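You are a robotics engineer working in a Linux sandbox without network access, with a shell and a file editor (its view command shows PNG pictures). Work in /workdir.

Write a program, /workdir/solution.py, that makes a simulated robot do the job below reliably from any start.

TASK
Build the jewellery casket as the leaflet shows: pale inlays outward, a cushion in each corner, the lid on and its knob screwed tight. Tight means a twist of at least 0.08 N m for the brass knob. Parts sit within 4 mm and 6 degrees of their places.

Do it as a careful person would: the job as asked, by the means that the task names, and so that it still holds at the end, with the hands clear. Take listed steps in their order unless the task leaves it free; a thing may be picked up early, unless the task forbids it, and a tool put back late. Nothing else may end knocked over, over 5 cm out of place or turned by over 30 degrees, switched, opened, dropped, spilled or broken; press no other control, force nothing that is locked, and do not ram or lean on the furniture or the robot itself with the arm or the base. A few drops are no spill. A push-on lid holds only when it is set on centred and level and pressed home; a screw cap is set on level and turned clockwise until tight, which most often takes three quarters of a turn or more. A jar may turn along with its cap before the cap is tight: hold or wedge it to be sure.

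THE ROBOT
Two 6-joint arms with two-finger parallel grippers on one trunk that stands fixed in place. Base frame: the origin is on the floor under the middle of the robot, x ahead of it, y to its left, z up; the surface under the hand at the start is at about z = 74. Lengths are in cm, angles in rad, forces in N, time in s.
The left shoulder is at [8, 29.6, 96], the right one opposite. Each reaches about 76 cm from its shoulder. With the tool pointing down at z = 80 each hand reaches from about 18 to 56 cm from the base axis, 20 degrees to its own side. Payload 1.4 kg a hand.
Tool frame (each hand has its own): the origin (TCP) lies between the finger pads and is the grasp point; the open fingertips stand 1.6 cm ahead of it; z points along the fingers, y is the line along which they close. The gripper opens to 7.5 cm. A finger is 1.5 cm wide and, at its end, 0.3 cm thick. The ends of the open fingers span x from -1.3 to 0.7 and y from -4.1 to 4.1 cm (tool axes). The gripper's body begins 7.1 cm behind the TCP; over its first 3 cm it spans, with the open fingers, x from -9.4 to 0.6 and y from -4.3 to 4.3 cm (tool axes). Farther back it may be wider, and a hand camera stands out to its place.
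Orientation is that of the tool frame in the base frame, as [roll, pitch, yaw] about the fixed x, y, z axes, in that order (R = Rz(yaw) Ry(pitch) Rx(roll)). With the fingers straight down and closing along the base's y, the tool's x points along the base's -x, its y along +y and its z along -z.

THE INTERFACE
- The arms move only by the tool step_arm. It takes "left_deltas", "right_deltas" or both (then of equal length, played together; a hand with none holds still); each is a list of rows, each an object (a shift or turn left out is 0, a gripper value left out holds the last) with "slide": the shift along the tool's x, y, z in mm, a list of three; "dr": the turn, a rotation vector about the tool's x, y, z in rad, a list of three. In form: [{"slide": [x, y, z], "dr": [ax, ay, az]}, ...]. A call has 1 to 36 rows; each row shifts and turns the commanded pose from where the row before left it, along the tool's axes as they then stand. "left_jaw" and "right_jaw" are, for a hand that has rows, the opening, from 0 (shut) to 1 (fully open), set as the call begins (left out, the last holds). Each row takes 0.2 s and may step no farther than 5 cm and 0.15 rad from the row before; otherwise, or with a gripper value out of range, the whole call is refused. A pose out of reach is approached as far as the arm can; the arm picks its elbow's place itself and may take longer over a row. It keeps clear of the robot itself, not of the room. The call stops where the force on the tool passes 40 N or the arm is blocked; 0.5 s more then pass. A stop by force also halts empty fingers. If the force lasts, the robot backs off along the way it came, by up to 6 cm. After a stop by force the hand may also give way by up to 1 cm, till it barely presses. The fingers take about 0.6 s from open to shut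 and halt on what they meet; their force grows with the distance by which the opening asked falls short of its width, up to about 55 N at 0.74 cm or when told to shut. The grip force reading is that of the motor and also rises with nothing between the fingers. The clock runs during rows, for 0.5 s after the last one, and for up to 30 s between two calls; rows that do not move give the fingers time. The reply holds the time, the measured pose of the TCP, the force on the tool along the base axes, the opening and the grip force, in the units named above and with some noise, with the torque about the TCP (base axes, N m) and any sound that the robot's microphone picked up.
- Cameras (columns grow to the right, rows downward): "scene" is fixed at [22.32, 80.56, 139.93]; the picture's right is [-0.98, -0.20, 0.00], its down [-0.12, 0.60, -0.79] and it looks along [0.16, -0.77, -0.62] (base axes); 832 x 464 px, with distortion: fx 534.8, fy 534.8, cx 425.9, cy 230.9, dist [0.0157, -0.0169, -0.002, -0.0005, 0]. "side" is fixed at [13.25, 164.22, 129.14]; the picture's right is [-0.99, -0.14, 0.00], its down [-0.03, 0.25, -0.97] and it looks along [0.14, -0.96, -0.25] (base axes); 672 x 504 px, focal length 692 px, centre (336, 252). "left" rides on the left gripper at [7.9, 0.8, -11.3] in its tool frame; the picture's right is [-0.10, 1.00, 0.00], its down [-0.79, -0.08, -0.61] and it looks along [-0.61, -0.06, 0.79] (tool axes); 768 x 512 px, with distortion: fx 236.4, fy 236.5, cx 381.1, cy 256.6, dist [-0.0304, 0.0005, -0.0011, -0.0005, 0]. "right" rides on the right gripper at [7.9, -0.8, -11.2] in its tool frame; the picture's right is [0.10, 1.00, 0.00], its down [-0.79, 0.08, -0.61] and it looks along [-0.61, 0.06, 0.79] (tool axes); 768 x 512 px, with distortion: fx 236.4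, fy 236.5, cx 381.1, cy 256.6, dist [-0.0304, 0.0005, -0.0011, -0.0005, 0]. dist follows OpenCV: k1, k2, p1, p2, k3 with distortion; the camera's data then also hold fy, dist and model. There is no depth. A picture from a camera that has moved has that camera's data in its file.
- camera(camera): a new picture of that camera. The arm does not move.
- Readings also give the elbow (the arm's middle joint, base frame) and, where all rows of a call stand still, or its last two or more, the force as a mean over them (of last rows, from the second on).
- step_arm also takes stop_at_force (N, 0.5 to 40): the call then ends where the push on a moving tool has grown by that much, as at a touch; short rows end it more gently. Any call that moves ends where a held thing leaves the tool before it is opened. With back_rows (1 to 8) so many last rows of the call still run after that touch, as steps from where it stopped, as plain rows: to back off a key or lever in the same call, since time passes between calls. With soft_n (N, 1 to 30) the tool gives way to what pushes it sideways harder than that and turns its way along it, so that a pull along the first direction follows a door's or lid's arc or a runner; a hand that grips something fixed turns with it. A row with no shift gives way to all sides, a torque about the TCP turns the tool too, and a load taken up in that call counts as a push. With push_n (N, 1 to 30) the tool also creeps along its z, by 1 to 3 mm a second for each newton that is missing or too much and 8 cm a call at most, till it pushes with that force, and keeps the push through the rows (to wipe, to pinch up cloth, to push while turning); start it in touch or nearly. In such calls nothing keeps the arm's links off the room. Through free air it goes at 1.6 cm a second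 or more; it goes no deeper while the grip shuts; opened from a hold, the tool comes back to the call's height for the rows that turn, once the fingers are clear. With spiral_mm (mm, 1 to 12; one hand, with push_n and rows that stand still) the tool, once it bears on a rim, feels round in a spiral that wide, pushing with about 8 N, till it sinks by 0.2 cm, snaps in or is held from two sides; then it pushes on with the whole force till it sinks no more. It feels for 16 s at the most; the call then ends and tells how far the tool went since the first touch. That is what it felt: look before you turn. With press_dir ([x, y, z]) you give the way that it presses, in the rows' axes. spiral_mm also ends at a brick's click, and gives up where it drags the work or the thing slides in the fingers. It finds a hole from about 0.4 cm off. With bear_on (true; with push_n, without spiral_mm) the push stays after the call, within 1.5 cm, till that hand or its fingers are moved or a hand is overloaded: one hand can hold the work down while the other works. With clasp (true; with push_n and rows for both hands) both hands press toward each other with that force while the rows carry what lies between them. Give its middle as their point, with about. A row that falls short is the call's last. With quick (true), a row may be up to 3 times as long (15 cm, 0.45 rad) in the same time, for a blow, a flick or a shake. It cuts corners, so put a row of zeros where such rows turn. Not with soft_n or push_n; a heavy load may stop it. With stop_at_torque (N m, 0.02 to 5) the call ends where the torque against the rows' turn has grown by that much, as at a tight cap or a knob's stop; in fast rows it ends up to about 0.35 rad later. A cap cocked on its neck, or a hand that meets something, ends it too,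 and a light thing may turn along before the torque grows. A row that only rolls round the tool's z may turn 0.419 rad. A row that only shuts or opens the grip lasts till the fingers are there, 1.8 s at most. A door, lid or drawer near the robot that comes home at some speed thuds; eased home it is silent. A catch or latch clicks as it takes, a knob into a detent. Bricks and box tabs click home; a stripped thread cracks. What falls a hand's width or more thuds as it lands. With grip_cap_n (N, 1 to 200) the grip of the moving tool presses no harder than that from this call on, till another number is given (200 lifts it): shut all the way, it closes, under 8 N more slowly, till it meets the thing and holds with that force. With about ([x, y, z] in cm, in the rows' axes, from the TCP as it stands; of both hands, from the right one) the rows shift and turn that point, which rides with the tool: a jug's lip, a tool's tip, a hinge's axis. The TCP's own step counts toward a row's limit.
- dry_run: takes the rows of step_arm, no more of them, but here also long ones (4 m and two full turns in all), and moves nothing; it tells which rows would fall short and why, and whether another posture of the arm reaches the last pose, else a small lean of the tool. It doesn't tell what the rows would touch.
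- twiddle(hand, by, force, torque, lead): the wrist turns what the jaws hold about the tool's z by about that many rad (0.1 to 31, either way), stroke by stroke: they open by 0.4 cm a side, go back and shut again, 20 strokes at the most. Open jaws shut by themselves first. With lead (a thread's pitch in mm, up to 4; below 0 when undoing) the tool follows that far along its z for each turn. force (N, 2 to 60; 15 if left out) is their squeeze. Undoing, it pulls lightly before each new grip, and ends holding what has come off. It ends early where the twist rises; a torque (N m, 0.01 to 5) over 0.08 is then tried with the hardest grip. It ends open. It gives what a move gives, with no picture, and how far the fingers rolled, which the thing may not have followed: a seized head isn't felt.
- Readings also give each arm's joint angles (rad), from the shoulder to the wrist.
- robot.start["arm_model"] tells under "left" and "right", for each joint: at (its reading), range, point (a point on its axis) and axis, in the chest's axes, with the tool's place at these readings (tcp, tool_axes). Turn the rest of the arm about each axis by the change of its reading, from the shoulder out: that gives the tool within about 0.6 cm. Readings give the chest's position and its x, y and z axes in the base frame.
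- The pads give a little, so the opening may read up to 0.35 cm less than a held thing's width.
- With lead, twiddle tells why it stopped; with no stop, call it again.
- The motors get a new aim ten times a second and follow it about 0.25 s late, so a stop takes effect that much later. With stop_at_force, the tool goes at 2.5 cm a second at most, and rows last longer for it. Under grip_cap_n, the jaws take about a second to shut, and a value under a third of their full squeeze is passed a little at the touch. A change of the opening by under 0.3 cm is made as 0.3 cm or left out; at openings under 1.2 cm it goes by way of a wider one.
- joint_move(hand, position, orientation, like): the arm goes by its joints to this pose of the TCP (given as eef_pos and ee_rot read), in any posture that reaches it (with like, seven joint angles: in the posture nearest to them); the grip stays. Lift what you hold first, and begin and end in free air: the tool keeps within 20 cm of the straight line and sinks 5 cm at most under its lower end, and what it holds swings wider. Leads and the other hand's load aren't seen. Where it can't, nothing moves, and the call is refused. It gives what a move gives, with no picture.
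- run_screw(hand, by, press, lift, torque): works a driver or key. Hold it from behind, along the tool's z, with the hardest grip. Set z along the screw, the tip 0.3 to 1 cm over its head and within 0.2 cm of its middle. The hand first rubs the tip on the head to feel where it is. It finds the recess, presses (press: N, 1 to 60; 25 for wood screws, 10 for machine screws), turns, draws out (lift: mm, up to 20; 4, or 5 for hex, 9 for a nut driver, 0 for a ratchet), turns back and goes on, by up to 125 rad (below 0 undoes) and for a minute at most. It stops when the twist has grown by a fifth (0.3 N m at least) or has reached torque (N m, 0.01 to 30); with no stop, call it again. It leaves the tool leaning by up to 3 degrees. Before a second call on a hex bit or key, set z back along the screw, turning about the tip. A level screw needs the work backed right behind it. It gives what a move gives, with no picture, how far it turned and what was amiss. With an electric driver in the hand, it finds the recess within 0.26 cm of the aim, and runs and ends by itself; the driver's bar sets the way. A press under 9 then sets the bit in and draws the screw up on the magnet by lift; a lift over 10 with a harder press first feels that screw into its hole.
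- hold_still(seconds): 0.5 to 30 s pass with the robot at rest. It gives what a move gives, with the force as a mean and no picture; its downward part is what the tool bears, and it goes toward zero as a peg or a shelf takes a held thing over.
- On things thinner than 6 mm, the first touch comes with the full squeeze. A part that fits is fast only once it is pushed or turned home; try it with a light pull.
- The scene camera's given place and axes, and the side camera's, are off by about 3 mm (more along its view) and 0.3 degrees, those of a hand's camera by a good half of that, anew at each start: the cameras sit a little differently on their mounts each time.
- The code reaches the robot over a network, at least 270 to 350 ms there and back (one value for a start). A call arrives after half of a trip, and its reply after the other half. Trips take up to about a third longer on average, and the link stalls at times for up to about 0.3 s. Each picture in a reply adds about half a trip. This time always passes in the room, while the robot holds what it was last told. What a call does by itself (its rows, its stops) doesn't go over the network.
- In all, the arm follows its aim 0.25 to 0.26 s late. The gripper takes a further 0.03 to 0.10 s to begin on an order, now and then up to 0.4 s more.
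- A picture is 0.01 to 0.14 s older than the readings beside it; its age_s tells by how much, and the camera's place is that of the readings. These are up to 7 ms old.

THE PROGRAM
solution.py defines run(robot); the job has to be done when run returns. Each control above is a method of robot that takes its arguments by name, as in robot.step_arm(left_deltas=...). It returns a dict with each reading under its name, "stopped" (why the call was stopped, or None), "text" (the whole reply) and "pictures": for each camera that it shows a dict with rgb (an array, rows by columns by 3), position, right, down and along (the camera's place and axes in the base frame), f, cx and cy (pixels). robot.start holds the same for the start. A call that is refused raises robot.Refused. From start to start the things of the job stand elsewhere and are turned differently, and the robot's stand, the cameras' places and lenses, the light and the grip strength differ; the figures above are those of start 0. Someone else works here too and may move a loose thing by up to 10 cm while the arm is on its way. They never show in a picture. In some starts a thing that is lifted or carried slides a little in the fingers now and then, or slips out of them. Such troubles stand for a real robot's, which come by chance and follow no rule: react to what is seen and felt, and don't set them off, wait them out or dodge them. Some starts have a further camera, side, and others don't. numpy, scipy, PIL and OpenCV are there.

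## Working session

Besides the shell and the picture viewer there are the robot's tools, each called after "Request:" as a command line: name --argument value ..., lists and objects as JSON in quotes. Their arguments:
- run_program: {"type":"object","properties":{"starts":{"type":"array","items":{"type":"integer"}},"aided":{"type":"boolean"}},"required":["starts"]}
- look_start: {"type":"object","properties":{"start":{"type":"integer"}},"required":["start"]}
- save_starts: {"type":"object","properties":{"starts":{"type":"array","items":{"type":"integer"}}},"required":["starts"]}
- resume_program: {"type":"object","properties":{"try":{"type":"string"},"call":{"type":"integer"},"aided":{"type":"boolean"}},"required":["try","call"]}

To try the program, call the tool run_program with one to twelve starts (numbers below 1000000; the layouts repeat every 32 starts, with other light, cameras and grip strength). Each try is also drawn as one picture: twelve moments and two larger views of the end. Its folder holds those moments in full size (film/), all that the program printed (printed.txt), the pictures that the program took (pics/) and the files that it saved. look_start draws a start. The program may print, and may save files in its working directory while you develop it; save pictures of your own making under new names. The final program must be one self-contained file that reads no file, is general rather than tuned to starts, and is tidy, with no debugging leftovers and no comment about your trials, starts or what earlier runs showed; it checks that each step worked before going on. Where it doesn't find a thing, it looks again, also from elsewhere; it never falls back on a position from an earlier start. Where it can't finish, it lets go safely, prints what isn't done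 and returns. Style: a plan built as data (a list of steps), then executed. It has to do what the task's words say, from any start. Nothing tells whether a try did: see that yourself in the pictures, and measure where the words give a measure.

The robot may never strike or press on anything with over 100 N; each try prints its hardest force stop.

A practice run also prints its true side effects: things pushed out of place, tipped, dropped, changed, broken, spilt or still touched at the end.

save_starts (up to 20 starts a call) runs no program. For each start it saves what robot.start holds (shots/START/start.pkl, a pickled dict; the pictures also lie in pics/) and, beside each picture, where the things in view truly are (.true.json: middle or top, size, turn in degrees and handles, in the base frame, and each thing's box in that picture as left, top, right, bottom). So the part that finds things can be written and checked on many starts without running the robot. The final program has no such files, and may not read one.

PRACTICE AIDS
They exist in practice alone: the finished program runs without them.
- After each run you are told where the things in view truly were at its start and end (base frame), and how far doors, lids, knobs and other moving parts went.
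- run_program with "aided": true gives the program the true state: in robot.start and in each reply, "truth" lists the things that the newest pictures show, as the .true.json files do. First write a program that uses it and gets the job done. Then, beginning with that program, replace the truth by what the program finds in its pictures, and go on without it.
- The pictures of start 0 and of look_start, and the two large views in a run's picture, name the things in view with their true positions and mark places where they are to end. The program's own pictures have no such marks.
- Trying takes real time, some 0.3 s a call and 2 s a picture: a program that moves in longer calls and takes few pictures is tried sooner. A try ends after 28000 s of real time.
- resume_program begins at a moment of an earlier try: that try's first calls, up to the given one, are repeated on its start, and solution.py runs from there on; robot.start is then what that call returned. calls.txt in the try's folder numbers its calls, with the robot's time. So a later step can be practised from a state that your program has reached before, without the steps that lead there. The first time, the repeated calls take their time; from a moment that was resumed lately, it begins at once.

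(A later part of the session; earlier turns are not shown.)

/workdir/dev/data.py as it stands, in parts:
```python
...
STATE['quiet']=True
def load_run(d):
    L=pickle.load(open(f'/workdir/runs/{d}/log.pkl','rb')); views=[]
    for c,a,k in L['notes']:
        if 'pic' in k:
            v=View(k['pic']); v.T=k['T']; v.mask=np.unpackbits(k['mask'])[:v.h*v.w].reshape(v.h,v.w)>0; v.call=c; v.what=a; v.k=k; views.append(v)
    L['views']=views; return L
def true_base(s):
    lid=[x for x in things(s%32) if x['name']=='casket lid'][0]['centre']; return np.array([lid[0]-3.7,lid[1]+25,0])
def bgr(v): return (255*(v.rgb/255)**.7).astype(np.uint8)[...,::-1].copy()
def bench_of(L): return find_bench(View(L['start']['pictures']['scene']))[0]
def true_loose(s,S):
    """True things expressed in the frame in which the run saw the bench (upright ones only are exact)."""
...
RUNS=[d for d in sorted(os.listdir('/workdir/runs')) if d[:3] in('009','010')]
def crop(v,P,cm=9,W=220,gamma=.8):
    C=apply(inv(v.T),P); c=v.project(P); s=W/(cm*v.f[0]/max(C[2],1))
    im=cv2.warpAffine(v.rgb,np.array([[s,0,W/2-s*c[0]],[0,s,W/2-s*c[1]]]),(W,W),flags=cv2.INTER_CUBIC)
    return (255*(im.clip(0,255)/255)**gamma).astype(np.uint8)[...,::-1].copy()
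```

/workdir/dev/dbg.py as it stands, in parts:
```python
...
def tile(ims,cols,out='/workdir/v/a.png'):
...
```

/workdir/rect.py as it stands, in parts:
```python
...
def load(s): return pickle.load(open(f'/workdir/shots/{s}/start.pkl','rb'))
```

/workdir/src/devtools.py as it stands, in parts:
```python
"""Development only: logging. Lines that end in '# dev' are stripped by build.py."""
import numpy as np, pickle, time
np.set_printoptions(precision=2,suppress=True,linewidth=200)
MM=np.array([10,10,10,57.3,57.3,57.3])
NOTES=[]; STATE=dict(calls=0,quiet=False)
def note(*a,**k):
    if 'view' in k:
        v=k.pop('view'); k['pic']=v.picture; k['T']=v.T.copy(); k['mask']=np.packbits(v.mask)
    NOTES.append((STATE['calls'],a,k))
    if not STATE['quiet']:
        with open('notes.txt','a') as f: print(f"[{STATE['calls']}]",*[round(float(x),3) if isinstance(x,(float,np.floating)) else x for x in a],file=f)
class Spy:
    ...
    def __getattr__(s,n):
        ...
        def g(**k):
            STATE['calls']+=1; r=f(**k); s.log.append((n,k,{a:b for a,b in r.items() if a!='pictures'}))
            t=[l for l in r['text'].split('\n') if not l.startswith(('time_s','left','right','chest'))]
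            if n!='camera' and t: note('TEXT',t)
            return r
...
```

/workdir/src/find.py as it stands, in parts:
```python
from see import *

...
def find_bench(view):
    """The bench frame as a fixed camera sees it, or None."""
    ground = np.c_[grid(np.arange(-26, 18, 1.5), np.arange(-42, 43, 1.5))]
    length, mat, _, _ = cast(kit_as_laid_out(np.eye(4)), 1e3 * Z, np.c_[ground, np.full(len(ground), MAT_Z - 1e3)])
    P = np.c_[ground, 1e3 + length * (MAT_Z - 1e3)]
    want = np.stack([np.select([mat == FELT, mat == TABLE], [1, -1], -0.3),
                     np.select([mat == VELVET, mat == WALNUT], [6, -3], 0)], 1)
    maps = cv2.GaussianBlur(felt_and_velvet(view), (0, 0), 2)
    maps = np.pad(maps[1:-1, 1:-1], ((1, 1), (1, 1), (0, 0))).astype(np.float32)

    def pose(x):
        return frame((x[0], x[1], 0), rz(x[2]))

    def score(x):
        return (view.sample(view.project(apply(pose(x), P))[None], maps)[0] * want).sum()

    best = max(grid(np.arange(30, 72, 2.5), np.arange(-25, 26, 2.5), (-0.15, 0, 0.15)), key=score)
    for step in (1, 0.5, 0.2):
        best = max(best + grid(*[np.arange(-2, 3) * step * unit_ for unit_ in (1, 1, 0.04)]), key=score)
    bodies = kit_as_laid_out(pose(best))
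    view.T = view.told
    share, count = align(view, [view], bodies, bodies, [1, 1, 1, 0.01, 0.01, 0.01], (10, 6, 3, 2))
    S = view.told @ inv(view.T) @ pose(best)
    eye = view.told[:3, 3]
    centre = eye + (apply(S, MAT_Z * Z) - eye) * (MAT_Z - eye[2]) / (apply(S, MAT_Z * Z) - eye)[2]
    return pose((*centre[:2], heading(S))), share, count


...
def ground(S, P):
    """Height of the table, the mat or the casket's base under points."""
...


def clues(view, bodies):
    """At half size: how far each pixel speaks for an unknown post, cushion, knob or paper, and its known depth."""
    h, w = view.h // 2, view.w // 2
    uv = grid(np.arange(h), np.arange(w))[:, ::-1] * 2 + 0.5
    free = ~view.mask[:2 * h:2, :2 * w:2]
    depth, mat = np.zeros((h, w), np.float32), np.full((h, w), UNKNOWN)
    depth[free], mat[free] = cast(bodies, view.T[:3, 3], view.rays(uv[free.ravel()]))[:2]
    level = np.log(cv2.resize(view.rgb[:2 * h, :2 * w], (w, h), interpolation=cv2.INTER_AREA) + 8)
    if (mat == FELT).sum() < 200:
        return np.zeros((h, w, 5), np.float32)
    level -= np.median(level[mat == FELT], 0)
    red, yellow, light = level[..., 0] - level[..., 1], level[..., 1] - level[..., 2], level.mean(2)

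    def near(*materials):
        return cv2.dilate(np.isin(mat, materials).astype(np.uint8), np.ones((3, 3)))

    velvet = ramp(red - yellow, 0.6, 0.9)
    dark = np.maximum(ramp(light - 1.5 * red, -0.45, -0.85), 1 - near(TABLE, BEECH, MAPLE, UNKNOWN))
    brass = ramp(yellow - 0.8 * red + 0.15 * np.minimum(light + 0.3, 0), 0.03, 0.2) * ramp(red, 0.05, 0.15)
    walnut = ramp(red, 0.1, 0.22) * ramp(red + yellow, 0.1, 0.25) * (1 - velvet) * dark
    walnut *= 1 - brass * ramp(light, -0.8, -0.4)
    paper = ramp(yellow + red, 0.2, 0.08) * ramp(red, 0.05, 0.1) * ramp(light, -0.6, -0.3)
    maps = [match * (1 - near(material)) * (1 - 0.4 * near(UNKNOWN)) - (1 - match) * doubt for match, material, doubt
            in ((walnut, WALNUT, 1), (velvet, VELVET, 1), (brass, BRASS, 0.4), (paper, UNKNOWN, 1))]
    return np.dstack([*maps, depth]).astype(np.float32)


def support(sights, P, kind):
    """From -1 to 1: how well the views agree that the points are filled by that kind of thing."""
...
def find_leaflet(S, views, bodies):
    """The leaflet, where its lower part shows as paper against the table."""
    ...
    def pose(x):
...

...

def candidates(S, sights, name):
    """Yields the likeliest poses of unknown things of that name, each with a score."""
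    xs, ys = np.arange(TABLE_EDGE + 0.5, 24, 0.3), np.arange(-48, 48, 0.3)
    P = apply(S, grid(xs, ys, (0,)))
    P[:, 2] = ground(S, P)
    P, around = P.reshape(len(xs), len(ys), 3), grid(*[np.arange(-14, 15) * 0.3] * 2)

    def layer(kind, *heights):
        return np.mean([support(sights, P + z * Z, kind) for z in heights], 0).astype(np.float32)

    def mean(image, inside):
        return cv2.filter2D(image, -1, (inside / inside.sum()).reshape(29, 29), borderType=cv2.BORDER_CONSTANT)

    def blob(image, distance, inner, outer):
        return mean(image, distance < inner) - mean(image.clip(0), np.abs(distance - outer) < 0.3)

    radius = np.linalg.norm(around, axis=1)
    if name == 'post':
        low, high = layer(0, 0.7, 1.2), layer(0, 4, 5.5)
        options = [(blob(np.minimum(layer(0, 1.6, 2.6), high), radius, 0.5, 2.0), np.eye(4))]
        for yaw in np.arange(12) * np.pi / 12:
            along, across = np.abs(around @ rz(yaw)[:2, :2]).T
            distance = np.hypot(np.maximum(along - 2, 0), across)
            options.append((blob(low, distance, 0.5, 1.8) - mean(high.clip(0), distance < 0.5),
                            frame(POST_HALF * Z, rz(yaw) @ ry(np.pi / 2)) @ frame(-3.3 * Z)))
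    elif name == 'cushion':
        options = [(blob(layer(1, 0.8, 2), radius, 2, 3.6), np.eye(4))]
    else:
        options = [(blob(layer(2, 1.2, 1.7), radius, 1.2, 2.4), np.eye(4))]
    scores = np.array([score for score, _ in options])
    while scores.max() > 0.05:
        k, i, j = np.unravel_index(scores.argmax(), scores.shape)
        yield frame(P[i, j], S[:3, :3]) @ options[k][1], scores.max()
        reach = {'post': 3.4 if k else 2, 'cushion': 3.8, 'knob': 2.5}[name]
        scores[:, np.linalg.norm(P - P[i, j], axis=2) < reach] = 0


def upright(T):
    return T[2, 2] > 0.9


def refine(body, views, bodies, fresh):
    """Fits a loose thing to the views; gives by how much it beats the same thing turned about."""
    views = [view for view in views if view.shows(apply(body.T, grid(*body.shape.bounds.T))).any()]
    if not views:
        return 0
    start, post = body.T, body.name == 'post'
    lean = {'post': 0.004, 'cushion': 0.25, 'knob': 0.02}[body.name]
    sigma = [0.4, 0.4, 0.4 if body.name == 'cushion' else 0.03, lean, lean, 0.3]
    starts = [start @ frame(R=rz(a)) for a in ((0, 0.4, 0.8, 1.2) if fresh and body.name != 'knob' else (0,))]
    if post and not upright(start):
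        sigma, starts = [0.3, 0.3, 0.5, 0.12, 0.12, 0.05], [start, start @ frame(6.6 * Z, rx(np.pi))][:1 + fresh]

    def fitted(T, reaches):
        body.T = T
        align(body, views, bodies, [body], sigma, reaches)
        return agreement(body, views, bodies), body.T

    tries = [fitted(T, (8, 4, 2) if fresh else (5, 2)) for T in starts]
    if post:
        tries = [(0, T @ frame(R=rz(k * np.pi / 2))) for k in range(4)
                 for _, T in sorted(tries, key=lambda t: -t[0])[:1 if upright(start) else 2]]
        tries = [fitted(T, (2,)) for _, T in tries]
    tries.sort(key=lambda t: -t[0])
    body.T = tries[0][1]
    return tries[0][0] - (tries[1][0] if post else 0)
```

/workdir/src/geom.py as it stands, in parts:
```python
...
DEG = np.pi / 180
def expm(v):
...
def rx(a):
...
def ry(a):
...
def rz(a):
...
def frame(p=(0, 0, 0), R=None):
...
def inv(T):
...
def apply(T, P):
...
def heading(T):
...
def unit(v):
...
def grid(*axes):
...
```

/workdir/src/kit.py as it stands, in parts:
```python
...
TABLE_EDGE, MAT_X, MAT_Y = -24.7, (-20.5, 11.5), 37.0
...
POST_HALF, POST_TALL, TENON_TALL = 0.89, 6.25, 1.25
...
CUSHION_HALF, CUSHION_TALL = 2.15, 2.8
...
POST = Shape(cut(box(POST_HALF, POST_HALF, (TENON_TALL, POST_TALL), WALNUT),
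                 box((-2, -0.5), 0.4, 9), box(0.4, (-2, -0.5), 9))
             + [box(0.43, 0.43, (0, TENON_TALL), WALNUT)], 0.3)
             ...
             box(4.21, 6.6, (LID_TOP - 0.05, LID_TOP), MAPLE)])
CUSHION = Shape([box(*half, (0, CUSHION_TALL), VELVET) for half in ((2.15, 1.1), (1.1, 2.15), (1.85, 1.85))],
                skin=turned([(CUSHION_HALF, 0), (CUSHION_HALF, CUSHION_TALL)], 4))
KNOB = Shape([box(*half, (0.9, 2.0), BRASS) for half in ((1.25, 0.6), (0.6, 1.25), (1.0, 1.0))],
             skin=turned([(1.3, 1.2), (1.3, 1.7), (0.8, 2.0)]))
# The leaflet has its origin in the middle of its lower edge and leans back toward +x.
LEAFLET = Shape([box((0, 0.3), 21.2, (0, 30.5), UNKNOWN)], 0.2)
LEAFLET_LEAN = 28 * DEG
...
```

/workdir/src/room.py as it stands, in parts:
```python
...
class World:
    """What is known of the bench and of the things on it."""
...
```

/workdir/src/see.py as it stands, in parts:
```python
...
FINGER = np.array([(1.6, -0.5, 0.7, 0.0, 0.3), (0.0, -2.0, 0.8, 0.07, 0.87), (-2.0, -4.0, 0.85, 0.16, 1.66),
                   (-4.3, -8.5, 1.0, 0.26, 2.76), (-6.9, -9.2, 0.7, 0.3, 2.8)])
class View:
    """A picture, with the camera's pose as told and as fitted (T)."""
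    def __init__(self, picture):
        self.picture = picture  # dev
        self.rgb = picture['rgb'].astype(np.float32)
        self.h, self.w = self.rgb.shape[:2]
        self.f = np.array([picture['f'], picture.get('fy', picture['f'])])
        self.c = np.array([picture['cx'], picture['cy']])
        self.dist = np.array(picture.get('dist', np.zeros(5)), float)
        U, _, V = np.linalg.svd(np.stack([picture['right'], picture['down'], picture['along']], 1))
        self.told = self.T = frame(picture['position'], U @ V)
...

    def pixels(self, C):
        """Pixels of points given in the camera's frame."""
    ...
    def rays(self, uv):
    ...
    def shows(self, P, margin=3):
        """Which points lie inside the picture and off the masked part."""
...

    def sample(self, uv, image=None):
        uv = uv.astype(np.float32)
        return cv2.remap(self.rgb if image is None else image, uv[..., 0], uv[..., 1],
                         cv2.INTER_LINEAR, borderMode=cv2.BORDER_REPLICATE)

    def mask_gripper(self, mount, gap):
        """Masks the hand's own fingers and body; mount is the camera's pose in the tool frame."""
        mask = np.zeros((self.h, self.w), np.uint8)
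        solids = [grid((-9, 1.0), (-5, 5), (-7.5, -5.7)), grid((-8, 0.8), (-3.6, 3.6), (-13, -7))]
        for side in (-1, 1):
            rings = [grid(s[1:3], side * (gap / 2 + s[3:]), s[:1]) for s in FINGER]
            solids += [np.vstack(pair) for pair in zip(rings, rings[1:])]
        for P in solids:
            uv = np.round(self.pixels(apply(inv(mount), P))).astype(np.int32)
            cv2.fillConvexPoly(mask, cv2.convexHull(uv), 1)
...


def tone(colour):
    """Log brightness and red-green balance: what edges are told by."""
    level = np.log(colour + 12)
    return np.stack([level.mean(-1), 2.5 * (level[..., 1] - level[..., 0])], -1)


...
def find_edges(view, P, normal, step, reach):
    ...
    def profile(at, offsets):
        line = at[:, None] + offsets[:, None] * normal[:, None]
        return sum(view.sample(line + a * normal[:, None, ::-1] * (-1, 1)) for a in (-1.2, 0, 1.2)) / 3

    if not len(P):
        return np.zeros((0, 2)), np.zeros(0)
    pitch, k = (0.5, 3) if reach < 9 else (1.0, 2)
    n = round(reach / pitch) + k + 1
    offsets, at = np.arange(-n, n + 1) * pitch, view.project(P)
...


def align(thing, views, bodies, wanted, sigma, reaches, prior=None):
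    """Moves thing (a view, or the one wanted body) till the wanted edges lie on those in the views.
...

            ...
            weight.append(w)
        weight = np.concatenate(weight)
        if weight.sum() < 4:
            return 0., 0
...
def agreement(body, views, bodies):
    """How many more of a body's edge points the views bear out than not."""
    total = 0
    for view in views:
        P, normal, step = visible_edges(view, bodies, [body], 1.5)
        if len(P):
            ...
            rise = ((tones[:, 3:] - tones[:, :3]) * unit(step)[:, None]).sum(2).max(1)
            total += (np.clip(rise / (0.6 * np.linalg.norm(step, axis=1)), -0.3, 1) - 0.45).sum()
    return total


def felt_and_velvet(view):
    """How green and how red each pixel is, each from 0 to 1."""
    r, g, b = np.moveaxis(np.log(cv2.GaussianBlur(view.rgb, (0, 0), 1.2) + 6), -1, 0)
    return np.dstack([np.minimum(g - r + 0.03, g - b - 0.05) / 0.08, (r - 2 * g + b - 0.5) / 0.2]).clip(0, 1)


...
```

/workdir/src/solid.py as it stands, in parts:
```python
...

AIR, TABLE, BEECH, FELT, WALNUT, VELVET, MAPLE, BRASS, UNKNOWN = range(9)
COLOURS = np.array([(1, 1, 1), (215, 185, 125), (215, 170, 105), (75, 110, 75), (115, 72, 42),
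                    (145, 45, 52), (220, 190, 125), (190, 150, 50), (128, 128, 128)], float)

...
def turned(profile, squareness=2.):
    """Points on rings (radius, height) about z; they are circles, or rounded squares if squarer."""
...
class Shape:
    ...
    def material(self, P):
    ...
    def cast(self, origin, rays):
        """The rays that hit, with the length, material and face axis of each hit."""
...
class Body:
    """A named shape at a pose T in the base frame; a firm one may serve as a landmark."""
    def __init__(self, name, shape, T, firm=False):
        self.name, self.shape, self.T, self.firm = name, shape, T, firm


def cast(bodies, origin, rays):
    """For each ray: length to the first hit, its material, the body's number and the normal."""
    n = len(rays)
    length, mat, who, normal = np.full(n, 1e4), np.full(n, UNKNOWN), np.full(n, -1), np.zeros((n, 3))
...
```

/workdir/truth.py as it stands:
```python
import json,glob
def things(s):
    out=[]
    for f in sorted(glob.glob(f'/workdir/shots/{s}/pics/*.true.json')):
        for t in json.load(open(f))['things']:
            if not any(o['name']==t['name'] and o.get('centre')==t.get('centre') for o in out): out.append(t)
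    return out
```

```bash
cd /workdir && python - <<'E'
p='/workdir/src/kit.py'; s=open(p).read()
s=s.replace("skin=turned([(CUSHION_HALF, 0), (CUSHION_HALF, CUSHION_TALL)], 4))","skin=turned([(2.05, 0), (2.17, 0.3), (2.17, 2.55), (2.0, 2.85)], 3.3))")
s=s.replace("(0.9, 2.0), BRASS) for half in ((1.25, 0.6), (0.6, 1.25), (1.0, 1.0))]","(1.3, 2.4), BRASS) for half in ((1.15, 0.55), (0.55, 1.15), (0.9, 0.9))]").replace("[(1.3, 1.2), (1.3, 1.7), (0.8, 2.0)]","[(1.2, 1.5), (1.2, 2.25), (0.6, 2.5)]")
s=s.replace("(2.15, 1.1), (1.1, 2.15), (1.85, 1.85)","(2.1, 1.1), (1.1, 2.1), (1.75, 1.75)")
open(p,'w').write(s)
p='/workdir/src/find.py'; s=open(p).read()
s=s[:s.index("def refine")]+'''def resting_poses(S, body):
    """The ways that a thing which was only roughly found may lie."""
    T = body.T
    if body.name == 'post' and not upright(T):
        return [T, T @ frame(6.6 * Z, rx(np.pi))]
    if body.name == 'knob':
        return [T]
    rim = apply(T, turned([(3.2, 0)]))
    fall = ((ground(S, rim).mean() - ground(S, rim))[:, None] * (rim - T[:3, 3])).sum(0)
    leans = [T]
    if body.name == 'cushion' and fall.any():
        leans.append(frame(np.r_[T[:2, 3], 74.8], expm(0.4 * unit(np.cross(Z, fall))) @ T[:3, :3]))
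    return [lean @ frame(R=rz(a)) for lean in leans for a in (0, 0.4, 0.8, 1.2)]


def refine(body, views, bodies, starts=None):
    """Fits a loose thing to the views; notes how well they bear it out, and better than if turned about."""
    views = [view for view in views if view.shows(apply(body.T, grid(*body.shape.bounds.T))).any()]
    post, standing = body.name == 'post', upright(body.T)
    sigma = {'post': [0.4, 0.4, 0.03, 0.004, 0.004, 0.3] if standing else [0.3, 0.3, 0.5, 0.12, 0.12, 0.05],
             'cushion': [0.5, 0.5, 0.3, 0.2, 0.2, 0.3], 'knob': [0.4, 0.4, 0.03, 0.02, 0.02, 0.01]}[body.name]

    def fitted(poses, reaches):
        out = []
        for body.T in poses:
            align(body, views, bodies, [body], sigma, reaches)
            out.append((*agreement(body, views, bodies), body.T))
        return sorted(out, key=lambda fit: -fit[0])

    fits = fitted(starts or [body.T], (8, 4, 2) if starts else (5, 2))
    if post:
        fits = fitted([T @ frame(R=rz(k * np.pi / 2)) for k in range(4) for *_, T in fits[:2 - standing]], (2,))
    score, count, body.T = fits[0]
    body.merit, body.margin = score / (count + 20), score - fits[1][0] if post else score
'''
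open(p,'w').write(s)
p='/workdir/src/see.py'; s=open(p).read()
s=s.replace('''    """How many more of a body's edge points the views bear out than not."""
    total = 0
''','''    """How many more of a body's edge points the views bear out than not, and how many they show."""
    total = count = 0
''').replace(""" - 0.45).sum()
    return total
""",""" - 0.45).sum()
            count += len(P)
    return total, count
""").replace("""        weight = np.concatenate(weight)
        if weight.sum() < 4:""","""        weight = np.concatenate([[], *weight])
        if weight.sum() < 4:""")
open(p,'w').write(s)
E
cat > t4.py <<'E'
import sys; sys.path.insert(0,'dev')
from data import *
from itertools import islice
for d in sys.argv[1:]:
    s=int(d.split('start')[1]); L=load_run(d); S=bench_of(L); W=World(S); t=time.time(); V=L['views']
    lf=find_leaflet(S,V,W.bodies); W.bodies.append(lf); sights=[(v,clues(v,W.bodies)) for v in V]; tr=true_loose(s,S)
    print('==',d,'leaflet',(inv(S)@lf.T)[:2,3],round(heading(lf.T)/DEG),round(time.time()-t,1))
    for name,shape,n in(('cushion',CUSHION,4),('post',POST,7)):
        t=time.time(); c=list(islice(candidates(S,sights,name),n)); line=name
        for T,sc in c:
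            b=Body(name,shape,T); refine(b,V,W.bodies+[b],resting_poses(S,b)); mid=apply(b.T,(0,0,3.125 if name=='post' else 1.4))
            if b.merit>.1: W.bodies.append(b)
            k,T,tt=min([x for x in tr if x[0]==name],key=lambda x:np.linalg.norm(x[1][:3,3]-mid)); per=360 if name=='post' else 90; e=np.linalg.norm(mid-T[:3,3])*10
            line+=f" | {sc:.2f} {b.merit:.2f} "+(f"{e:.1f}mm y{((heading(b.T)-heading(T))/DEG+per/2)%per-per/2:.0f} t{np.arccos(b.T[2,2].clip(-1,1))/DEG:.0f}/{tt['tilt']}"+(f" m{b.margin:.0f}" if name=='post' else '') if e<50 else f"X{apply(inv(S),mid)[:2].round()}")
        print(line,round(time.time()-t))
E
python t4.py 010_start2 010_start21 010_start27 009_start6  > v/o1 & python t4.py 010_start7 009_start9 010_start24 010_start14 >v/o2; wait; cat v/o1 v/o2
```

```text
== 010_start2 leaflet [17.   -2.52] -1 8.6
cushion | 0.85 0.48 0.3mm y2 t1/0 | 0.85 0.46 0.6mm y2 t28/27 | 0.85 0.47 0.6mm y0 t18/17 | 0.79 0.47 0.7mm y2 t25/24 4
post | 0.89 0.32 0.2mm y-0 t0/0 m19 | 0.87 0.29 0.1mm y-0 t0/0 m16 | 0.85 0.36 0.2mm y0 t0/0 m11 | 0.81 0.41 0.8mm y90 t0/0 m1 | 0.46 0.15 X[-13.  26.] | 0.43 -0.03 X[-17.  24.] | 0.40 0.14 X[-13.  22.] 10
== 010_start21 leaflet [19.    0.72] 1 8.3
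cushion | 0.86 0.48 0.8mm y2 t19/20 | 0.86 0.43 1.0mm y-1 t2/0 | 0.85 0.43 0.7mm y-1 t2/0 | 0.78 0.45 1.2mm y2 t28/28 3
post | 0.82 0.34 1.2mm y-175 t90/90 m3 | 0.80 0.35 0.2mm y-2 t0/0 m13 | 0.52 0.12 3.5mm y87 t0/0 m9 | 0.51 0.22 0.2mm y0 t0/0 m27 | 0.43 0.18 X[-13.  27.] | 0.40 0.16 X[-9. 26.] | 0.38 0.15 X[-9. 23.] 9
== 010_start27 leaflet [18.36  0.48] -4 7.4
cushion | 0.85 0.47 0.5mm y1 t2/0 | 0.85 0.39 0.7mm y-1 t0/0 | 0.84 0.43 0.6mm y2 t1/0 | 0.76 0.44 0.6mm y-4 t4/0 3
post | 0.90 0.30 0.8mm y88 t0/0 m1 | 0.77 0.07 10.7mm y-94 t0/0 m0 | 0.71 0.36 0.7mm y-5 t91/90 m4 | 0.47 0.20 X[-13.  27.] | 0.47 0.17 X[-13.  23.] | 0.40 0.31 0.3mm y0 t0/0 m37 | 0.38 0.15 X[-9. 26.] 8
== 009_start6 leaflet [19.  0.] -6 7.5
cushion | 0.86 0.46 0.3mm y3 t27/27 | 0.84 0.47 0.8mm y3 t16/15 | 0.84 0.48 0.5mm y0 t15/16 | 0.81 0.45 0.6mm y3 t1/0 4
post | 0.86 0.42 0.5mm y-87 t0/0 m7 | 0.73 0.39 1.7mm y-83 t88/84 m5 | 0.70 0.25 0.2mm y-1 t0/0 m30 | 0.69 0.27 0.3mm y-0 t0/0 m13 | 0.48 0.18 X[-13.  27.] | 0.46 0.19 X[-9. 29.] | 0.43 0.04 X[ 11. -21.] 8
== 010_start7 leaflet [19.   -3.48] 3 7.9
cushion | 0.85 0.42 1.0mm y2 t2/0 | 0.85 0.44 0.4mm y-4 t2/0 | 0.76 0.47 1.2mm y4 t15/17 | 0.60 0.35 0.4mm y0 t1/0 3
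post | 0.78 0.37 0.3mm y1 t0/0 m14 | 0.65 0.20 0.2mm y-0 t0/0 m29 | 0.50 0.19 0.6mm y0 t90/90 m23 | 0.45 0.24 0.2mm y-1 t0/0 m20 | 0.36 0.07 X[-13.  27.] | 0.35 -0.03 X[-13.  23.] | 0.30 0.14 X[-9. 22.] 9
== 009_start9 leaflet [16.24  0.72] -1 7.3
cushion | 0.86 0.48 0.4mm y-1 t2/0 | 0.85 0.45 0.3mm y-2 t2/0 | 0.85 0.50 1.0mm y2 t18/17 | 0.76 0.44 2.2mm y2 t3/0 5
post | 0.77 0.21 0.1mm y-0 t0/0 m10 | 0.72 0.35 0.8mm y-88 t0/0 m0 | 0.38 0.14 0.5mm y-1 t0/0 m22 | 0.38 -0.13 X[17. -9.] | 0.34 0.14 X[-9. 29.] | 0.34 0.13 X[-13.  25.] | 0.31 -0.17 X[ 17. -15.] 7
== 010_start24 leaflet [20.   4.2] -13 7.7
cushion | 0.77 0.47 0.5mm y1 t4/0 | 0.75 0.38 0.6mm y-1 t0/0 | 0.65 0.21 0.4mm y-4 t2/0 | 0.54 0.19 1.9mm y-3 t24/25 4
post | 0.83 0.20 0.4mm y-1 t0/0 m21 | 0.65 0.23 0.1mm y-0 t0/0 m20 | 0.64 -0.18 X[18. -5.] | 0.60 -0.18 X[ 17. -12.] | 0.55 0.10 0.1mm y0 t0/0 m18 | 0.51 -0.31 X[-24.  27.] | 0.46 -0.00 X[-17.  25.] 7
== 010_start14 leaflet [19.24 -2.76] -1 8.5
cushion | 0.85 0.48 1.2mm y1 t29/31 | 0.63 0.38 0.4mm y2 t1/0 | 0.54 0.29 0.3mm y-3 t2/0 | 0.54 0.29 0.8mm y7 t32/32 4
post | 0.81 0.21 0.3mm y-1 t0/0 m15 | 0.75 0.14 0.2mm y1 t0/0 m6 | 0.56 0.24 0.3mm y0 t0/0 m18 | 0.55 0.35 0.4mm y-0 t0/0 m21 | 0.37 0.08 X[-13.  26.] | 0.32 0.15 X[-9. 25.] | 0.31 0.12 X[-13.  22.] 8
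```

```bash
cd /workdir && python - <<'E'
p='/workdir/src/find.py'; s=open(p).read()
s=s.replace("""    depth[free], mat[free] = cast(bodies, view.T[:3, 3], view.rays(uv[free.ravel()]))[:2]
""","""    depth[free], hit, _, normal = cast(bodies, view.T[:3, 3], view.rays(uv[free.ravel()]))
    mat[free] = np.where(np.isin(hit, (BEECH, MAPLE)) & (normal[:, 2] < 0.5), WALNUT, hit)
""")
s=s.replace("""        low, high = layer(0, 0.7, 1.2), layer(0, 4, 5.5)
        options = [(blob(np.minimum(layer(0, 1.6, 2.6), high), radius, 0.5, 2.0), np.eye(4))]
        for yaw in np.arange(12) * np.pi / 12:
            along, across = np.abs(around @ rz(yaw)[:2, :2]).T
            distance = np.hypot(np.maximum(along - 2, 0), across)
            options.append((blob(low, distance, 0.5, 1.8) - mean(high.clip(0), distance < 0.5),
                            frame(POST_HALF * Z, rz(yaw) @ ry(np.pi / 2)) @ frame(-3.3 * Z)))
""","""        low, middle, high = layer(0, 0.6, 1.2), layer(0, 1.7, 2.4), layer(0, 4, 5.5)
        options = [(blob(np.minimum(middle, high), radius, 0.5, 2.0), np.eye(4))]
        for yaw in np.arange(12) * np.pi / 12:
            along, across = np.abs(around @ rz(yaw)[:2, :2]).T
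            distance = np.hypot(np.maximum(along - 2, 0), across)
            options += [(blob(image, distance, 0.5, 1.8) - mean(high.clip(0), distance < 0.5),
                         frame(z * Z, rz(yaw) @ ry(np.pi / 2)) @ frame(-3.3 * Z))
                        for image, z in ((low, POST_HALF), (middle, 2))]
""")
open(p,'w').write(s)
E
python t4.py 010_start21 009_start9 > v/o1 & python t4.py 010_start27 010_start24 >v/o2; wait; cat v/o1 v/o2 | grep post; ls runs/010_start2/pics | head -4; head -c 400 runs/010_start2/pics/005*.json; cat > t5.py <<'E'
import sys; sys.path.insert(0,'dev')
from data import *
al=[]
for d in RUNS:
    L=pickle.load(open(f'runs/{d}/log.pkl','rb')); o=[]
    for s in('left','right'):
        F=[k for _,a,k in L['notes'] if a[0]=='follow' and a[1]==s]
        if len(F)<6: continue
        e=np.array([k['got']-k['q'] for k in F])*1e3; w=np.array([k['way'] for k in F]); 
        x=np.array([np.linalg.lstsq(np.c_[w[:,j],np.ones(len(w))],e[:,j],rcond=None)[0] for j in range(6)]); al.append(np.r_[x.T.ravel(),(e-w*x[:,0]-x[:,1]).std(0)*1.2])
al=np.array(al); print(len(al)); print('overshoot mean',al.mean(0)[:6],'sd',al.std(0)[:6]); print('bias mean',al.mean(0)[6:12],'sd',al.std(0)[6:12]); print('rest',al.mean(0)[12:])
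E
python t5.py
```

```text
post | 0.81 0.34 1.2mm y-175 t90/90 m3 | 0.75 0.35 0.2mm y-2 t0/0 m13 | 0.55 0.22 0.2mm y0 t0/0 m27 | 0.54 -0.03 X[ 19. -13.] | 0.51 0.28 1.8mm y-6 t0/0 m26 | 0.39 0.01 X[20. -9.] | 0.21 -0.07 X[20.  1.] 7
post | 0.77 0.21 0.1mm y-0 t0/0 m10 | 0.73 0.34 1.4mm y-88 t0/0 m7 | 0.62 0.33 X[ 17. -11.] | 0.38 0.14 0.5mm y-1 t0/0 m22 | 0.38 -0.08 X[ 16. -15.] | 0.30 -0.01 X[16.  2.] | 0.23 0.02 X[19.  3.] 7
post | 0.90 0.30 0.8mm y88 t0/0 m1 | 0.77 0.07 10.7mm y-94 t0/0 m1 | 0.71 0.36 0.7mm y-5 t91/90 m4 | 0.55 0.38 X[ 19. -14.] | 0.41 0.31 0.3mm y0 t0/0 m37 | 0.30 -0.03 X[19. -8.] | 0.25 0.29 X[ 11. -21.] 7
post | 0.67 0.19 0.4mm y-1 t0/0 m22 | 0.64 -0.18 X[18. -5.] | 0.61 0.22 0.1mm y-0 t0/0 m17 | 0.58 -0.18 X[ 17. -12.] | 0.55 0.25 X[ 18. -10.] | 0.54 0.10 0.1mm y0 t0/0 m18 | 0.50 -0.31 X[-24.  27.] 7
000_left.json
000_left.png
000_right.json
000_right.png
20
overshoot mean [-1.782 -0.614  1.21   3.048  4.213 -0.289] sd [1.285 1.573 2.376 2.436 2.038 1.597]
bias mean [-0.734  0.492 -2.743 -0.151  0.207 -0.069] sd [1.056 1.715 2.306 1.849 1.046 1.516]
rest [1.443 3.297 4.704 3.461 3.051 2.805]head: cannot open 'runs/010_start2/pics/005*.json' for reading: No such file or directory
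```

```bash
cd /workdir && ls runs/010_start2/pics | tr '\n' ' '; ls runs/010_start2; cat > t5.py <<'E'
import sys; sys.path.insert(0,'dev')
from data import *
ims=[]
def show(d,p,cm,n=7):
    L=load_run(d); S=bench_of(L); P=apply(S,p); V=sorted([v for v in L['views'] if v.shows(P[None])[0]],key=lambda v:apply(inv(v.T),P)[2]/v.f[0])
    c=[crop(v,P,cm) for v in V[:n]]; ims.extend(c+[c[0]*0]*(n-len(c)))
show('009_start9',(14.3,14.4,76.1),13)
show('009_start6',(14.6,-8.9,75.3),13)
tile(ims,7)
for s in (6,7,9,20,21,27): print(s,true_base(s),[ {k:t[k] for k in t if k not in('box','name')} for t in things(s) if t['name']=='corner post' and t['tilt']>5])
E
python t5.py
```

```text
000_left.json 000_left.png 000_right.json 000_right.png 000_scene.json 000_scene.png 000_side.json 000_side.png 004_scene.json 004_scene.png 006_left.json 006_left.png 009_left.json 009_left.png 012_left.json 012_left.png 015_left.json 015_left.png 019_right.json 019_right.png 022_right.json 022_right.png 025_right.json 025_right.png 028_right.json 028_right.png calls.txt
film
film.png
log.pkl
notes.txt
pics
printed.txt
solution.py
6 [45.  0.  0.] [{'centre': [59.6, -8.9, 75.3], 'size': [1.8, 1.8, 6.2], 'yaw': 171.0, 'tilt': 84, 'foot_top_z': [74.1, 76.5]}]
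7 [45. 10.  0.] [{'centre': [34.2, 2.6, 76.0], 'size': [1.8, 1.8, 6.2], 'yaw': -112.0, 'tilt': 90, 'foot_top_z': [75.1, 76.9]}]
9 [45. -5.  0.] [{'centre': [59.3, 9.4, 76.1], 'size': [1.8, 1.8, 6.2], 'yaw': -179.0, 'tilt': 56, 'foot_top_z': [73.5, 78.6]}]
20 [ 55. -10.   0.] [{'centre': [70.9, 18.6, 74.9], 'size': [1.8, 1.8, 6.2], 'yaw': -21.0, 'tilt': 90, 'foot_top_z': [74.0, 75.8]}]
21 [50.  0.  0.] [{'centre': [64.9, 12.1, 74.9], 'size': [1.8, 1.8, 6.2], 'yaw': -104.0, 'tilt': 90, 'foot_top_z': [74.0, 75.8]}]
27 [45. 10.  0.] [{'centre': [47.6, -28.7, 74.9], 'size': [1.8, 1.8, 6.2], 'yaw': -86.0, 'tilt': 90, 'foot_top_z': [74.0, 75.8]}]
```

View /workdir/v/a.png

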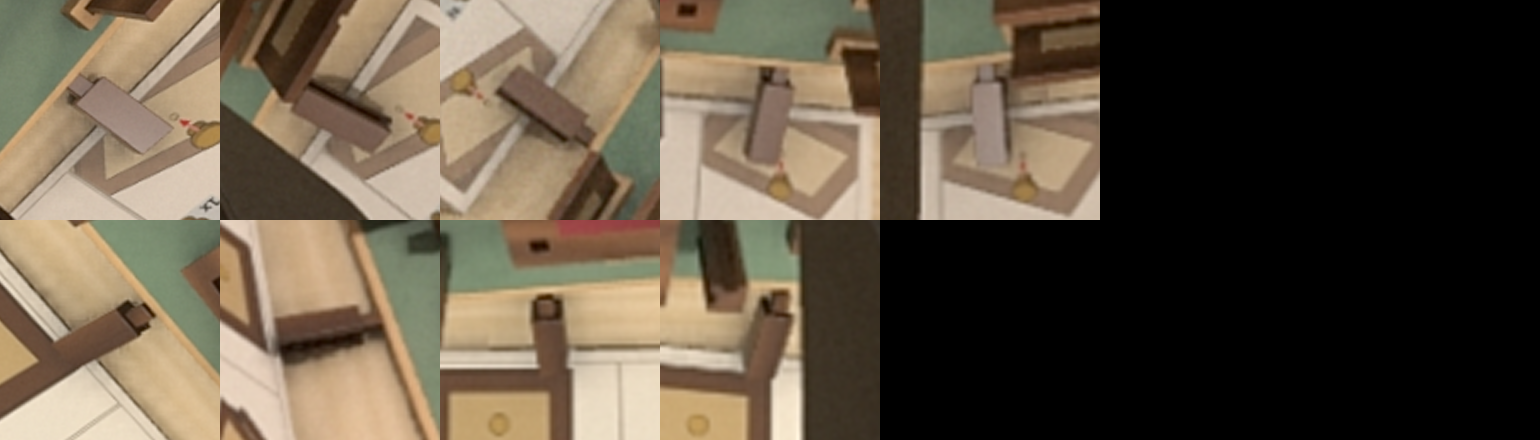

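```bash
cd /workdir
python - <<'E'
p='/workdir/src/solid.py'; s=open(p).read()
s=s.replace("BRASS, UNKNOWN = range(9)","BRASS, PAPER, UNKNOWN = range(10)").replace("(190, 150, 50), (128, 128, 128)]","(190, 150, 50), (215, 200, 180), (128, 128, 128)]")
s=s.replace("        self.name, self.shape, self.T, self.firm = name, shape, T, firm\n","        self.name, self.shape, self.T, self.firm = name, shape, T, firm\n        self.seat, self.views, self.merit, self.margin = None, [], 0, 0\n\n    def middle(self):\n        return apply(self.T, self.shape.bounds.mean(0))\n")
open(p,'w').write(s)
p='/workdir/src/kit.py'; s=open(p).read()
s=s.replace("(0, 30.5), UNKNOWN)], 0.2)","(0, 30.5), PAPER)], 0.2)"); open(p,'w').write(s)
p='/workdir/src/see.py'; s=open(p).read()
s=s.replace("        self.picture = picture  # dev\n        self.rgb = picture['rgb'].astype(np.float32)\n","        self.rgb = np.asarray(picture['rgb'], np.uint8)\n")
a=s.index("    def sample("); b=s.index("    def mask_gripper")
s=s[:a]+'''    def sample(self, uv, image=None):
        uv, image = uv.astype(np.float32), self.rgb.astype(np.float32) if image is None else image
        return cv2.remap(image, uv[..., 0], uv[..., 1], cv2.INTER_LINEAR, borderMode=cv2.BORDER_REPLICATE)

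    def mask_out(self, solids):
        """Masks convex solids, each given by points in the camera's frame."""
        mask = self.mask.astype(np.uint8)
        for C in solids:
            cv2.fillConvexPoly(mask, cv2.convexHull(np.round(self.pixels(C)).astype(np.int32)), 1)
        self.mask = cv2.dilate(mask, np.ones((9, 9))) > 0

'''+s[b:]
a=s.index("        mask = np.zeros((self.h, self.w), np.uint8)\n        solids"); b=s.index("\n\ndef tone")
s=s[:a]+'''        solids = [grid((-9, 1.0), (-5, 5), (-7.5, -5.7)), grid((-8, 0.8), (-3.6, 3.6), (-13, -7))]
        for side in (-1, 1):
            rings = [grid(s[1:3], side * (gap / 2 + s[3:]), s[:1]) for s in FINGER]
            solids += [np.vstack(pair) for pair in zip(rings, rings[1:])]
        self.mask_out([apply(inv(mount), P) for P in solids])
'''+s[b:]
s=s.replace("cv2.GaussianBlur(view.rgb, (0, 0), 1.2) + 6","cv2.GaussianBlur(view.rgb.astype(np.float32), (0, 0), 1.2) + 6")
s=s.replace("""        return sum(view.sample(line + a * normal[:, None, ::-1] * (-1, 1)) for a in (-1.2, 0, 1.2)) / 3""",
"""        return sum(view.sample(line + a * normal[:, None, ::-1] * (-1, 1), rgb) for a in (-1.2, 0, 1.2)) / 3""").replace("""    pitch, k = (0.5, 3) if reach < 9 else (1.0, 2)
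""","""    rgb = view.rgb.astype(np.float32)
    pitch, k = (0.5, 3) if reach < 9 else (1.0, 2)
""")
open(p,'w').write(s)
p='/workdir/src/find.py'; s=open(p).read()
s=s.replace("interpolation=cv2.INTER_AREA) + 8)","interpolation=cv2.INTER_AREA) + 8.)")
s=s.replace("1 - near(TABLE, BEECH, MAPLE, UNKNOWN))","1 - near(TABLE, BEECH, MAPLE, PAPER, UNKNOWN))").replace("(1 - 0.4 * near(UNKNOWN))","(1 - 0.3 * near(PAPER, UNKNOWN))")
s=s.replace("    return pose((*centre[:2], heading(S))), share, count\n","    return pose((*centre[:2], heading(S))) if share > 0.45 and count > 200 else None\n")
a=s.index("def candidates"); b=s.index("def upright")
s=s[:a]+'''def candidates(S, sights, name):
    """Yields the likeliest poses of unknown things of that name, each with a score."""
    cell, heights = 0.3, np.arange(0.8, 6, 0.7)
    xs, ys = np.arange(TABLE_EDGE + 0.5, 24, cell), np.arange(-48, 48, cell)
    P = apply(S, grid(xs, ys, (0,)))
    P[:, 2] = ground(S, P)
    P, layers = P.reshape(len(xs), len(ys), 3), {}

    def filled(points, least=-1):
        """For each place on the ground, the mean support at these points about it."""
        total = 0
        for x, y, z in points:
            k = np.abs(heights - z).argmin()
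            if k not in layers:
                layer = support(sights, P + heights[k] * Z, ('post', 'cushion', 'knob').index(name))
                layers[k] = cv2.blur(layer.astype(np.float32), (3, 3))
            total = total + np.roll(layers[k], (-round(x / cell), -round(y / cell)), (0, 1)).clip(least)
        return total / len(points)

    if name == 'post':
        poses = [np.eye(4)] + [frame(z * Z, rz(yaw) @ ry(tilt * DEG)) @ frame(-3.3 * Z)
                               for z, tilt in ((POST_HALF, 90), (1.9, 90), (2.5, 60))
                               for yaw in np.arange(12 if tilt == 90 else 24) * np.pi / 12]
        core, around = grid((0,), (0,), (1.5, 2.5, 3.5, 4.5, 5.5)), grid((0,), (-1.9, 1.9), (1.5, 3.5, 5.5))
        scores = [np.minimum(filled(apply(T, core[:3])), filled(apply(T, core[2:]))) - 0.1 * (T[2, 3] > 1 or T[2, 2] > 0.1)
                  - filled(np.vstack([apply(T, around), apply(T, around @ rz(np.pi / 2))[3:]]), 0) for T in poses]
        scores[0] += 0.2
    else:
        inner, outer, levels = (1.5, 3.6, (0.8, 2.2)) if name == 'cushion' else (0.8, 2.4, (1.5, 2.2))
        poses = [np.eye(4)]
        scores = [filled(turned([(r, z) for r in (inner / 2, inner) for z in levels])[::5])
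                  - filled(turned([(outer, z) for z in levels])[::4], 0)]
    scores = np.array(scores)
    while scores.max() > 0.05:
        k, i, j = np.unravel_index(scores.argmax(), scores.shape)
        yield frame(P[i, j], S[:3, :3]) @ poses[k], scores.max()
        reach = {'post': 3.4 if k else 2, 'cushion': 3.8, 'knob': 2.5}[name]
        scores[:, np.linalg.norm(P - P[i, j], axis=2) < reach] = 0


def overlaps(body, others):
    """Whether the core of a body would lie inside, or right against, any of the others."""
    bounds = body.shape.bounds
    core = apply(body.T, bounds.mean(0) + grid(*[(-0.3, 0, 0.3)] * 3) * np.maximum(bounds[1] - bounds[0], 2.4))
    return any((b.shape.material(apply(inv(b.T), core)) != AIR).mean() > 0.2
               or b.name == 'leaflet' and apply(inv(b.T), body.middle())[0] > -1.5 for b in others)


'''+s[b:]
s=s.replace("    if body.name == 'post' and not upright(T):\n        return [T, T @ frame(6.6 * Z, rx(np.pi))]","    if body.name == 'post' and not upright(T):\n        return [T, T @ frame(6.6 * Z, rx(np.pi))][:1 + (T[2, 2] < 0.3)]")
s+='''

def find_loose(S, views, bodies, name, shape, count):
    """Up to so many things of that name that the views show and that are not among the bodies yet."""
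    sights, found = [(view, clues(view, bodies)) for view in views], []
    for T, score in islice(candidates(S, sights, name), 2 * count + 2):
        body = Body(name, shape, T)
        if score < 0.15 or len(found) >= count and score + 0.4 < found[count - 1][0]:
            break
        known = bodies + [b for _, b in found]
        refine(body, views, known + [body], resting_poses(S, body))
        note('candidate', name, score, body.merit, body.margin, apply(inv(S), body.middle()), body.T[2, 2], overlaps(body, known))  # dev
        if body.merit > 0.04 and not overlaps(body, known):
            body.views = list(views)
            found = sorted(found + [(score + body.merit, body)], key=lambda f: -f[0])
    return [body for _, body in found[:count]]
'''
s=s.replace("from see import *","from itertools import islice\nfrom see import *")
open(p,'w').write(s)

p='/workdir/src/devtools.py'; s=open(p).read()
s=s.replace("k['pic']=v.picture; k['T']=v.T.copy(); k['mask']=np.packbits(v.mask)","k['T']=v.T.copy(); k['mask']=zlib.compress(np.packbits(v.mask).tobytes()); k['shot']=STATE['shots']; v.call=STATE['calls']")
s=s.replace("pickle, time","pickle, time, zlib").replace("dict(calls=0,quiet=False)","dict(calls=0,shots=0,quiet=False)").replace("STATE['calls']+=1; r=f(**k);","STATE['calls']+=1; STATE['shots']+=n=='camera'; r=f(**k);")
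open(p,'w').write(s)
p='/workdir/dev/data.py'; s=open(p).read()
a=s.index("def load_run"); b=s.index("def true_base")
s=s[:a]+'''def load_pic(f):
    c=json.load(open(f[:-4]+'.json')); c['rgb']=cv2.imread(f)[...,::-1].copy(); return c
def load_run(d,calls=None):
    L=pickle.load(open(f'/workdir/runs/{d}/log.pkl','rb')); views=[]
    files=[f for f in sorted(glob.glob(f'/workdir/runs/{d}/pics/*.png'),key=lambda f:int(os.path.basename(f).split('_')[0])) if not os.path.basename(f).startswith('000')]
    for c,a,k in L['notes']:
        if ('pic' in k or 'shot' in k) and (calls is None or calls(c)):
            v=View(k['pic'] if 'pic' in k else load_pic(files[k['shot']-1])); v.T=k['T']; m=k['mask'] if 'pic' in k else np.frombuffer(zlib.decompress(k['mask']),np.uint8)
            v.mask=np.unpackbits(m)[:v.h*v.w].reshape(v.h,v.w)>0; v.call=c; v.what=a; v.k=k; views.append(v)
    L['views']=views; return L
'''+s[b:]
s=s.replace("['scene']))[0]","['scene']))").replace("cv2.warpAffine(v.rgb,","cv2.warpAffine(v.rgb.astype(np.float32),")
open(p,'w').write(s)
E
cat > t4.py <<'E'
import sys; sys.path.insert(0,'dev')
from data import *
for d in sys.argv[1:]:
    s=int(d.split('start')[1]); L=load_run(d); S=bench_of(L); W=World(S); t=time.time(); V=L['views']
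    lf=find_leaflet(S,V,W.bodies); W.bodies.append(lf); tr=true_loose(s,S)
    for name,shape,n in(('cushion',CUSHION,4),('knob',KNOB,1),('post',POST,4)):
        t=time.time(); line=d+' '+name; NOTES.clear()
        for b in find_loose(S,V,W.bodies,name,shape,n):
            W.bodies.append(b); mid=b.middle()
            if name=='knob': line+=f' {b.merit:.2f}'; continue
            k,T,tt=min([x for x in tr if x[0]==name],key=lambda x:np.linalg.norm(x[1][:3,3]-mid)); per=360 if name=='post' else 90; e=np.linalg.norm(mid-T[:3,3])*10
            line+=f" | {b.merit:.2f} "+(f"{e:.1f}mm y{((heading(b.T)-heading(T))/DEG+per/2)%per-per/2:.0f} t{np.arccos(b.T[2,2].clip(-1,1))/DEG:.0f}/{tt['tilt']}"+(f" m{b.margin:.0f}" if name=='post' else '') if e<50 else f"X{apply(inv(S),mid)[:2].round()}")
        print(line,round(time.time()-t),np.array([a[2] for _,a,_ in NOTES]))
E
python t4.py 010_start2 010_start21 010_start27 009_start6  > v/o1 & python t4.py 010_start7 009_start9 010_start24 010_start14 >v/o2; wait; cat v/o1 v/o2 | grep -v cushion; cat v/o1 v/o2 | grep cushion | awk '{print gsub(/mm/,"")}' | tr '\n' ' '; head -c 300 runs/010_start2/pics/006_left.json; head -5 runs/010_start2/calls.txt | cut -c1-150
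```

```text
010_start2 knob 0.34 4 [0.432]
010_start2 post | 0.32 0.2mm y-0 t0/0 m19 | 0.35 0.2mm y0 t0/0 m12 | 0.29 0.1mm y0 t0/0 m15 | 0.19 11.1mm y-24 t0/0 m5 14 [0.962 0.903 0.886 0.855 0.663]
010_start21 knob 0.35 5 [0.483]
010_start21 post | 0.35 0.9mm y-175 t91/90 m4 | 0.22 0.2mm y0 t0/0 m27 18 [0.792 0.68  0.637 0.58  0.559 0.515 0.51  0.277 0.24  0.216]
010_start27 knob 0.22 5 [0.214]
010_start27 post | 0.30 0.9mm y-4 t0/0 m3 | 0.35 0.4mm y-91 t0/0 m6 | 0.31 0.3mm y0 t0/0 m37 | 0.35 0.7mm y-5 t91/90 m3 14 [0.99  0.88  0.629 0.587 0.581 0.485 0.485]
009_start6 knob 0.34 5 [0.354]
009_start6 post | 0.42 0.5mm y-87 t0/0 m7 | 0.25 0.2mm y-1 t0/0 m30 | 0.28 0.3mm y-0 t0/0 m13 | 0.36 1.6mm y-83 t88/84 m14 13 [0.96  0.935 0.835 0.592 0.552]
010_start7 knob 0.27 5 [0.418]
010_start7 post | 0.37 0.3mm y1 t0/0 m15 | 0.20 0.2mm y-0 t0/0 m29 | 0.22 0.2mm y-1 t0/0 m7 | 0.08 12.8mm y15 t90/90 m3 17 [0.906 0.849 0.623 0.539 0.529 0.473 0.415 0.344 0.341 0.257]
009_start9 knob 0.27 5 [0.423]
009_start9 post | 0.36 1.6mm y-88 t0/0 m8 | 0.21 0.3mm y1 t0/0 m8 | 0.14 0.5mm y-1 t0/0 m22 16 [0.914 0.818 0.686 0.678 0.529 0.518 0.507 0.388 0.296 0.207]
010_start24 knob 0.29 5 [0.236]
010_start24 post | 0.19 0.4mm y-1 t0/0 m22 | 0.22 0.1mm y-0 t0/0 m17 | 0.10 0.1mm y0 t0/0 m18 18 [0.795 0.752 0.726 0.702 0.675 0.647 0.624 0.536 0.514 0.509]
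010_start14 knob 0.07 5 [0.328]
010_start14 post | 0.21 0.3mm y-1 t0/0 m15 | 0.14 0.2mm y1 t0/0 m6 | 0.35 0.4mm y-0 t0/0 m21 | 0.24 0.3mm y0 t0/0 m18 15 [0.854 0.792 0.678 0.583 0.574 0.568 0.483 0.448]
4 4 4 4 4 4 4 4 {"position": [28.5, 28.41, 109.17], "right": [0.0993, 0.995, -0.0116], "down": [0.7817, -0.0708, 0.6196], "along": [0.6157, -0.0705, -0.7848], "f": 236.4, "cx": 381.1, "cy": 256.6, "fy": 236.5, "dist": [-0.0304, 0.0005, -0.0011, -0.0005, 0], "model": "radial", "age_s": 0.053}1 4.0 s step_arm
2 8.8 s step_arm
3 9.1 s camera
4 13.1 s step_arm
5 13.4 s camera
```

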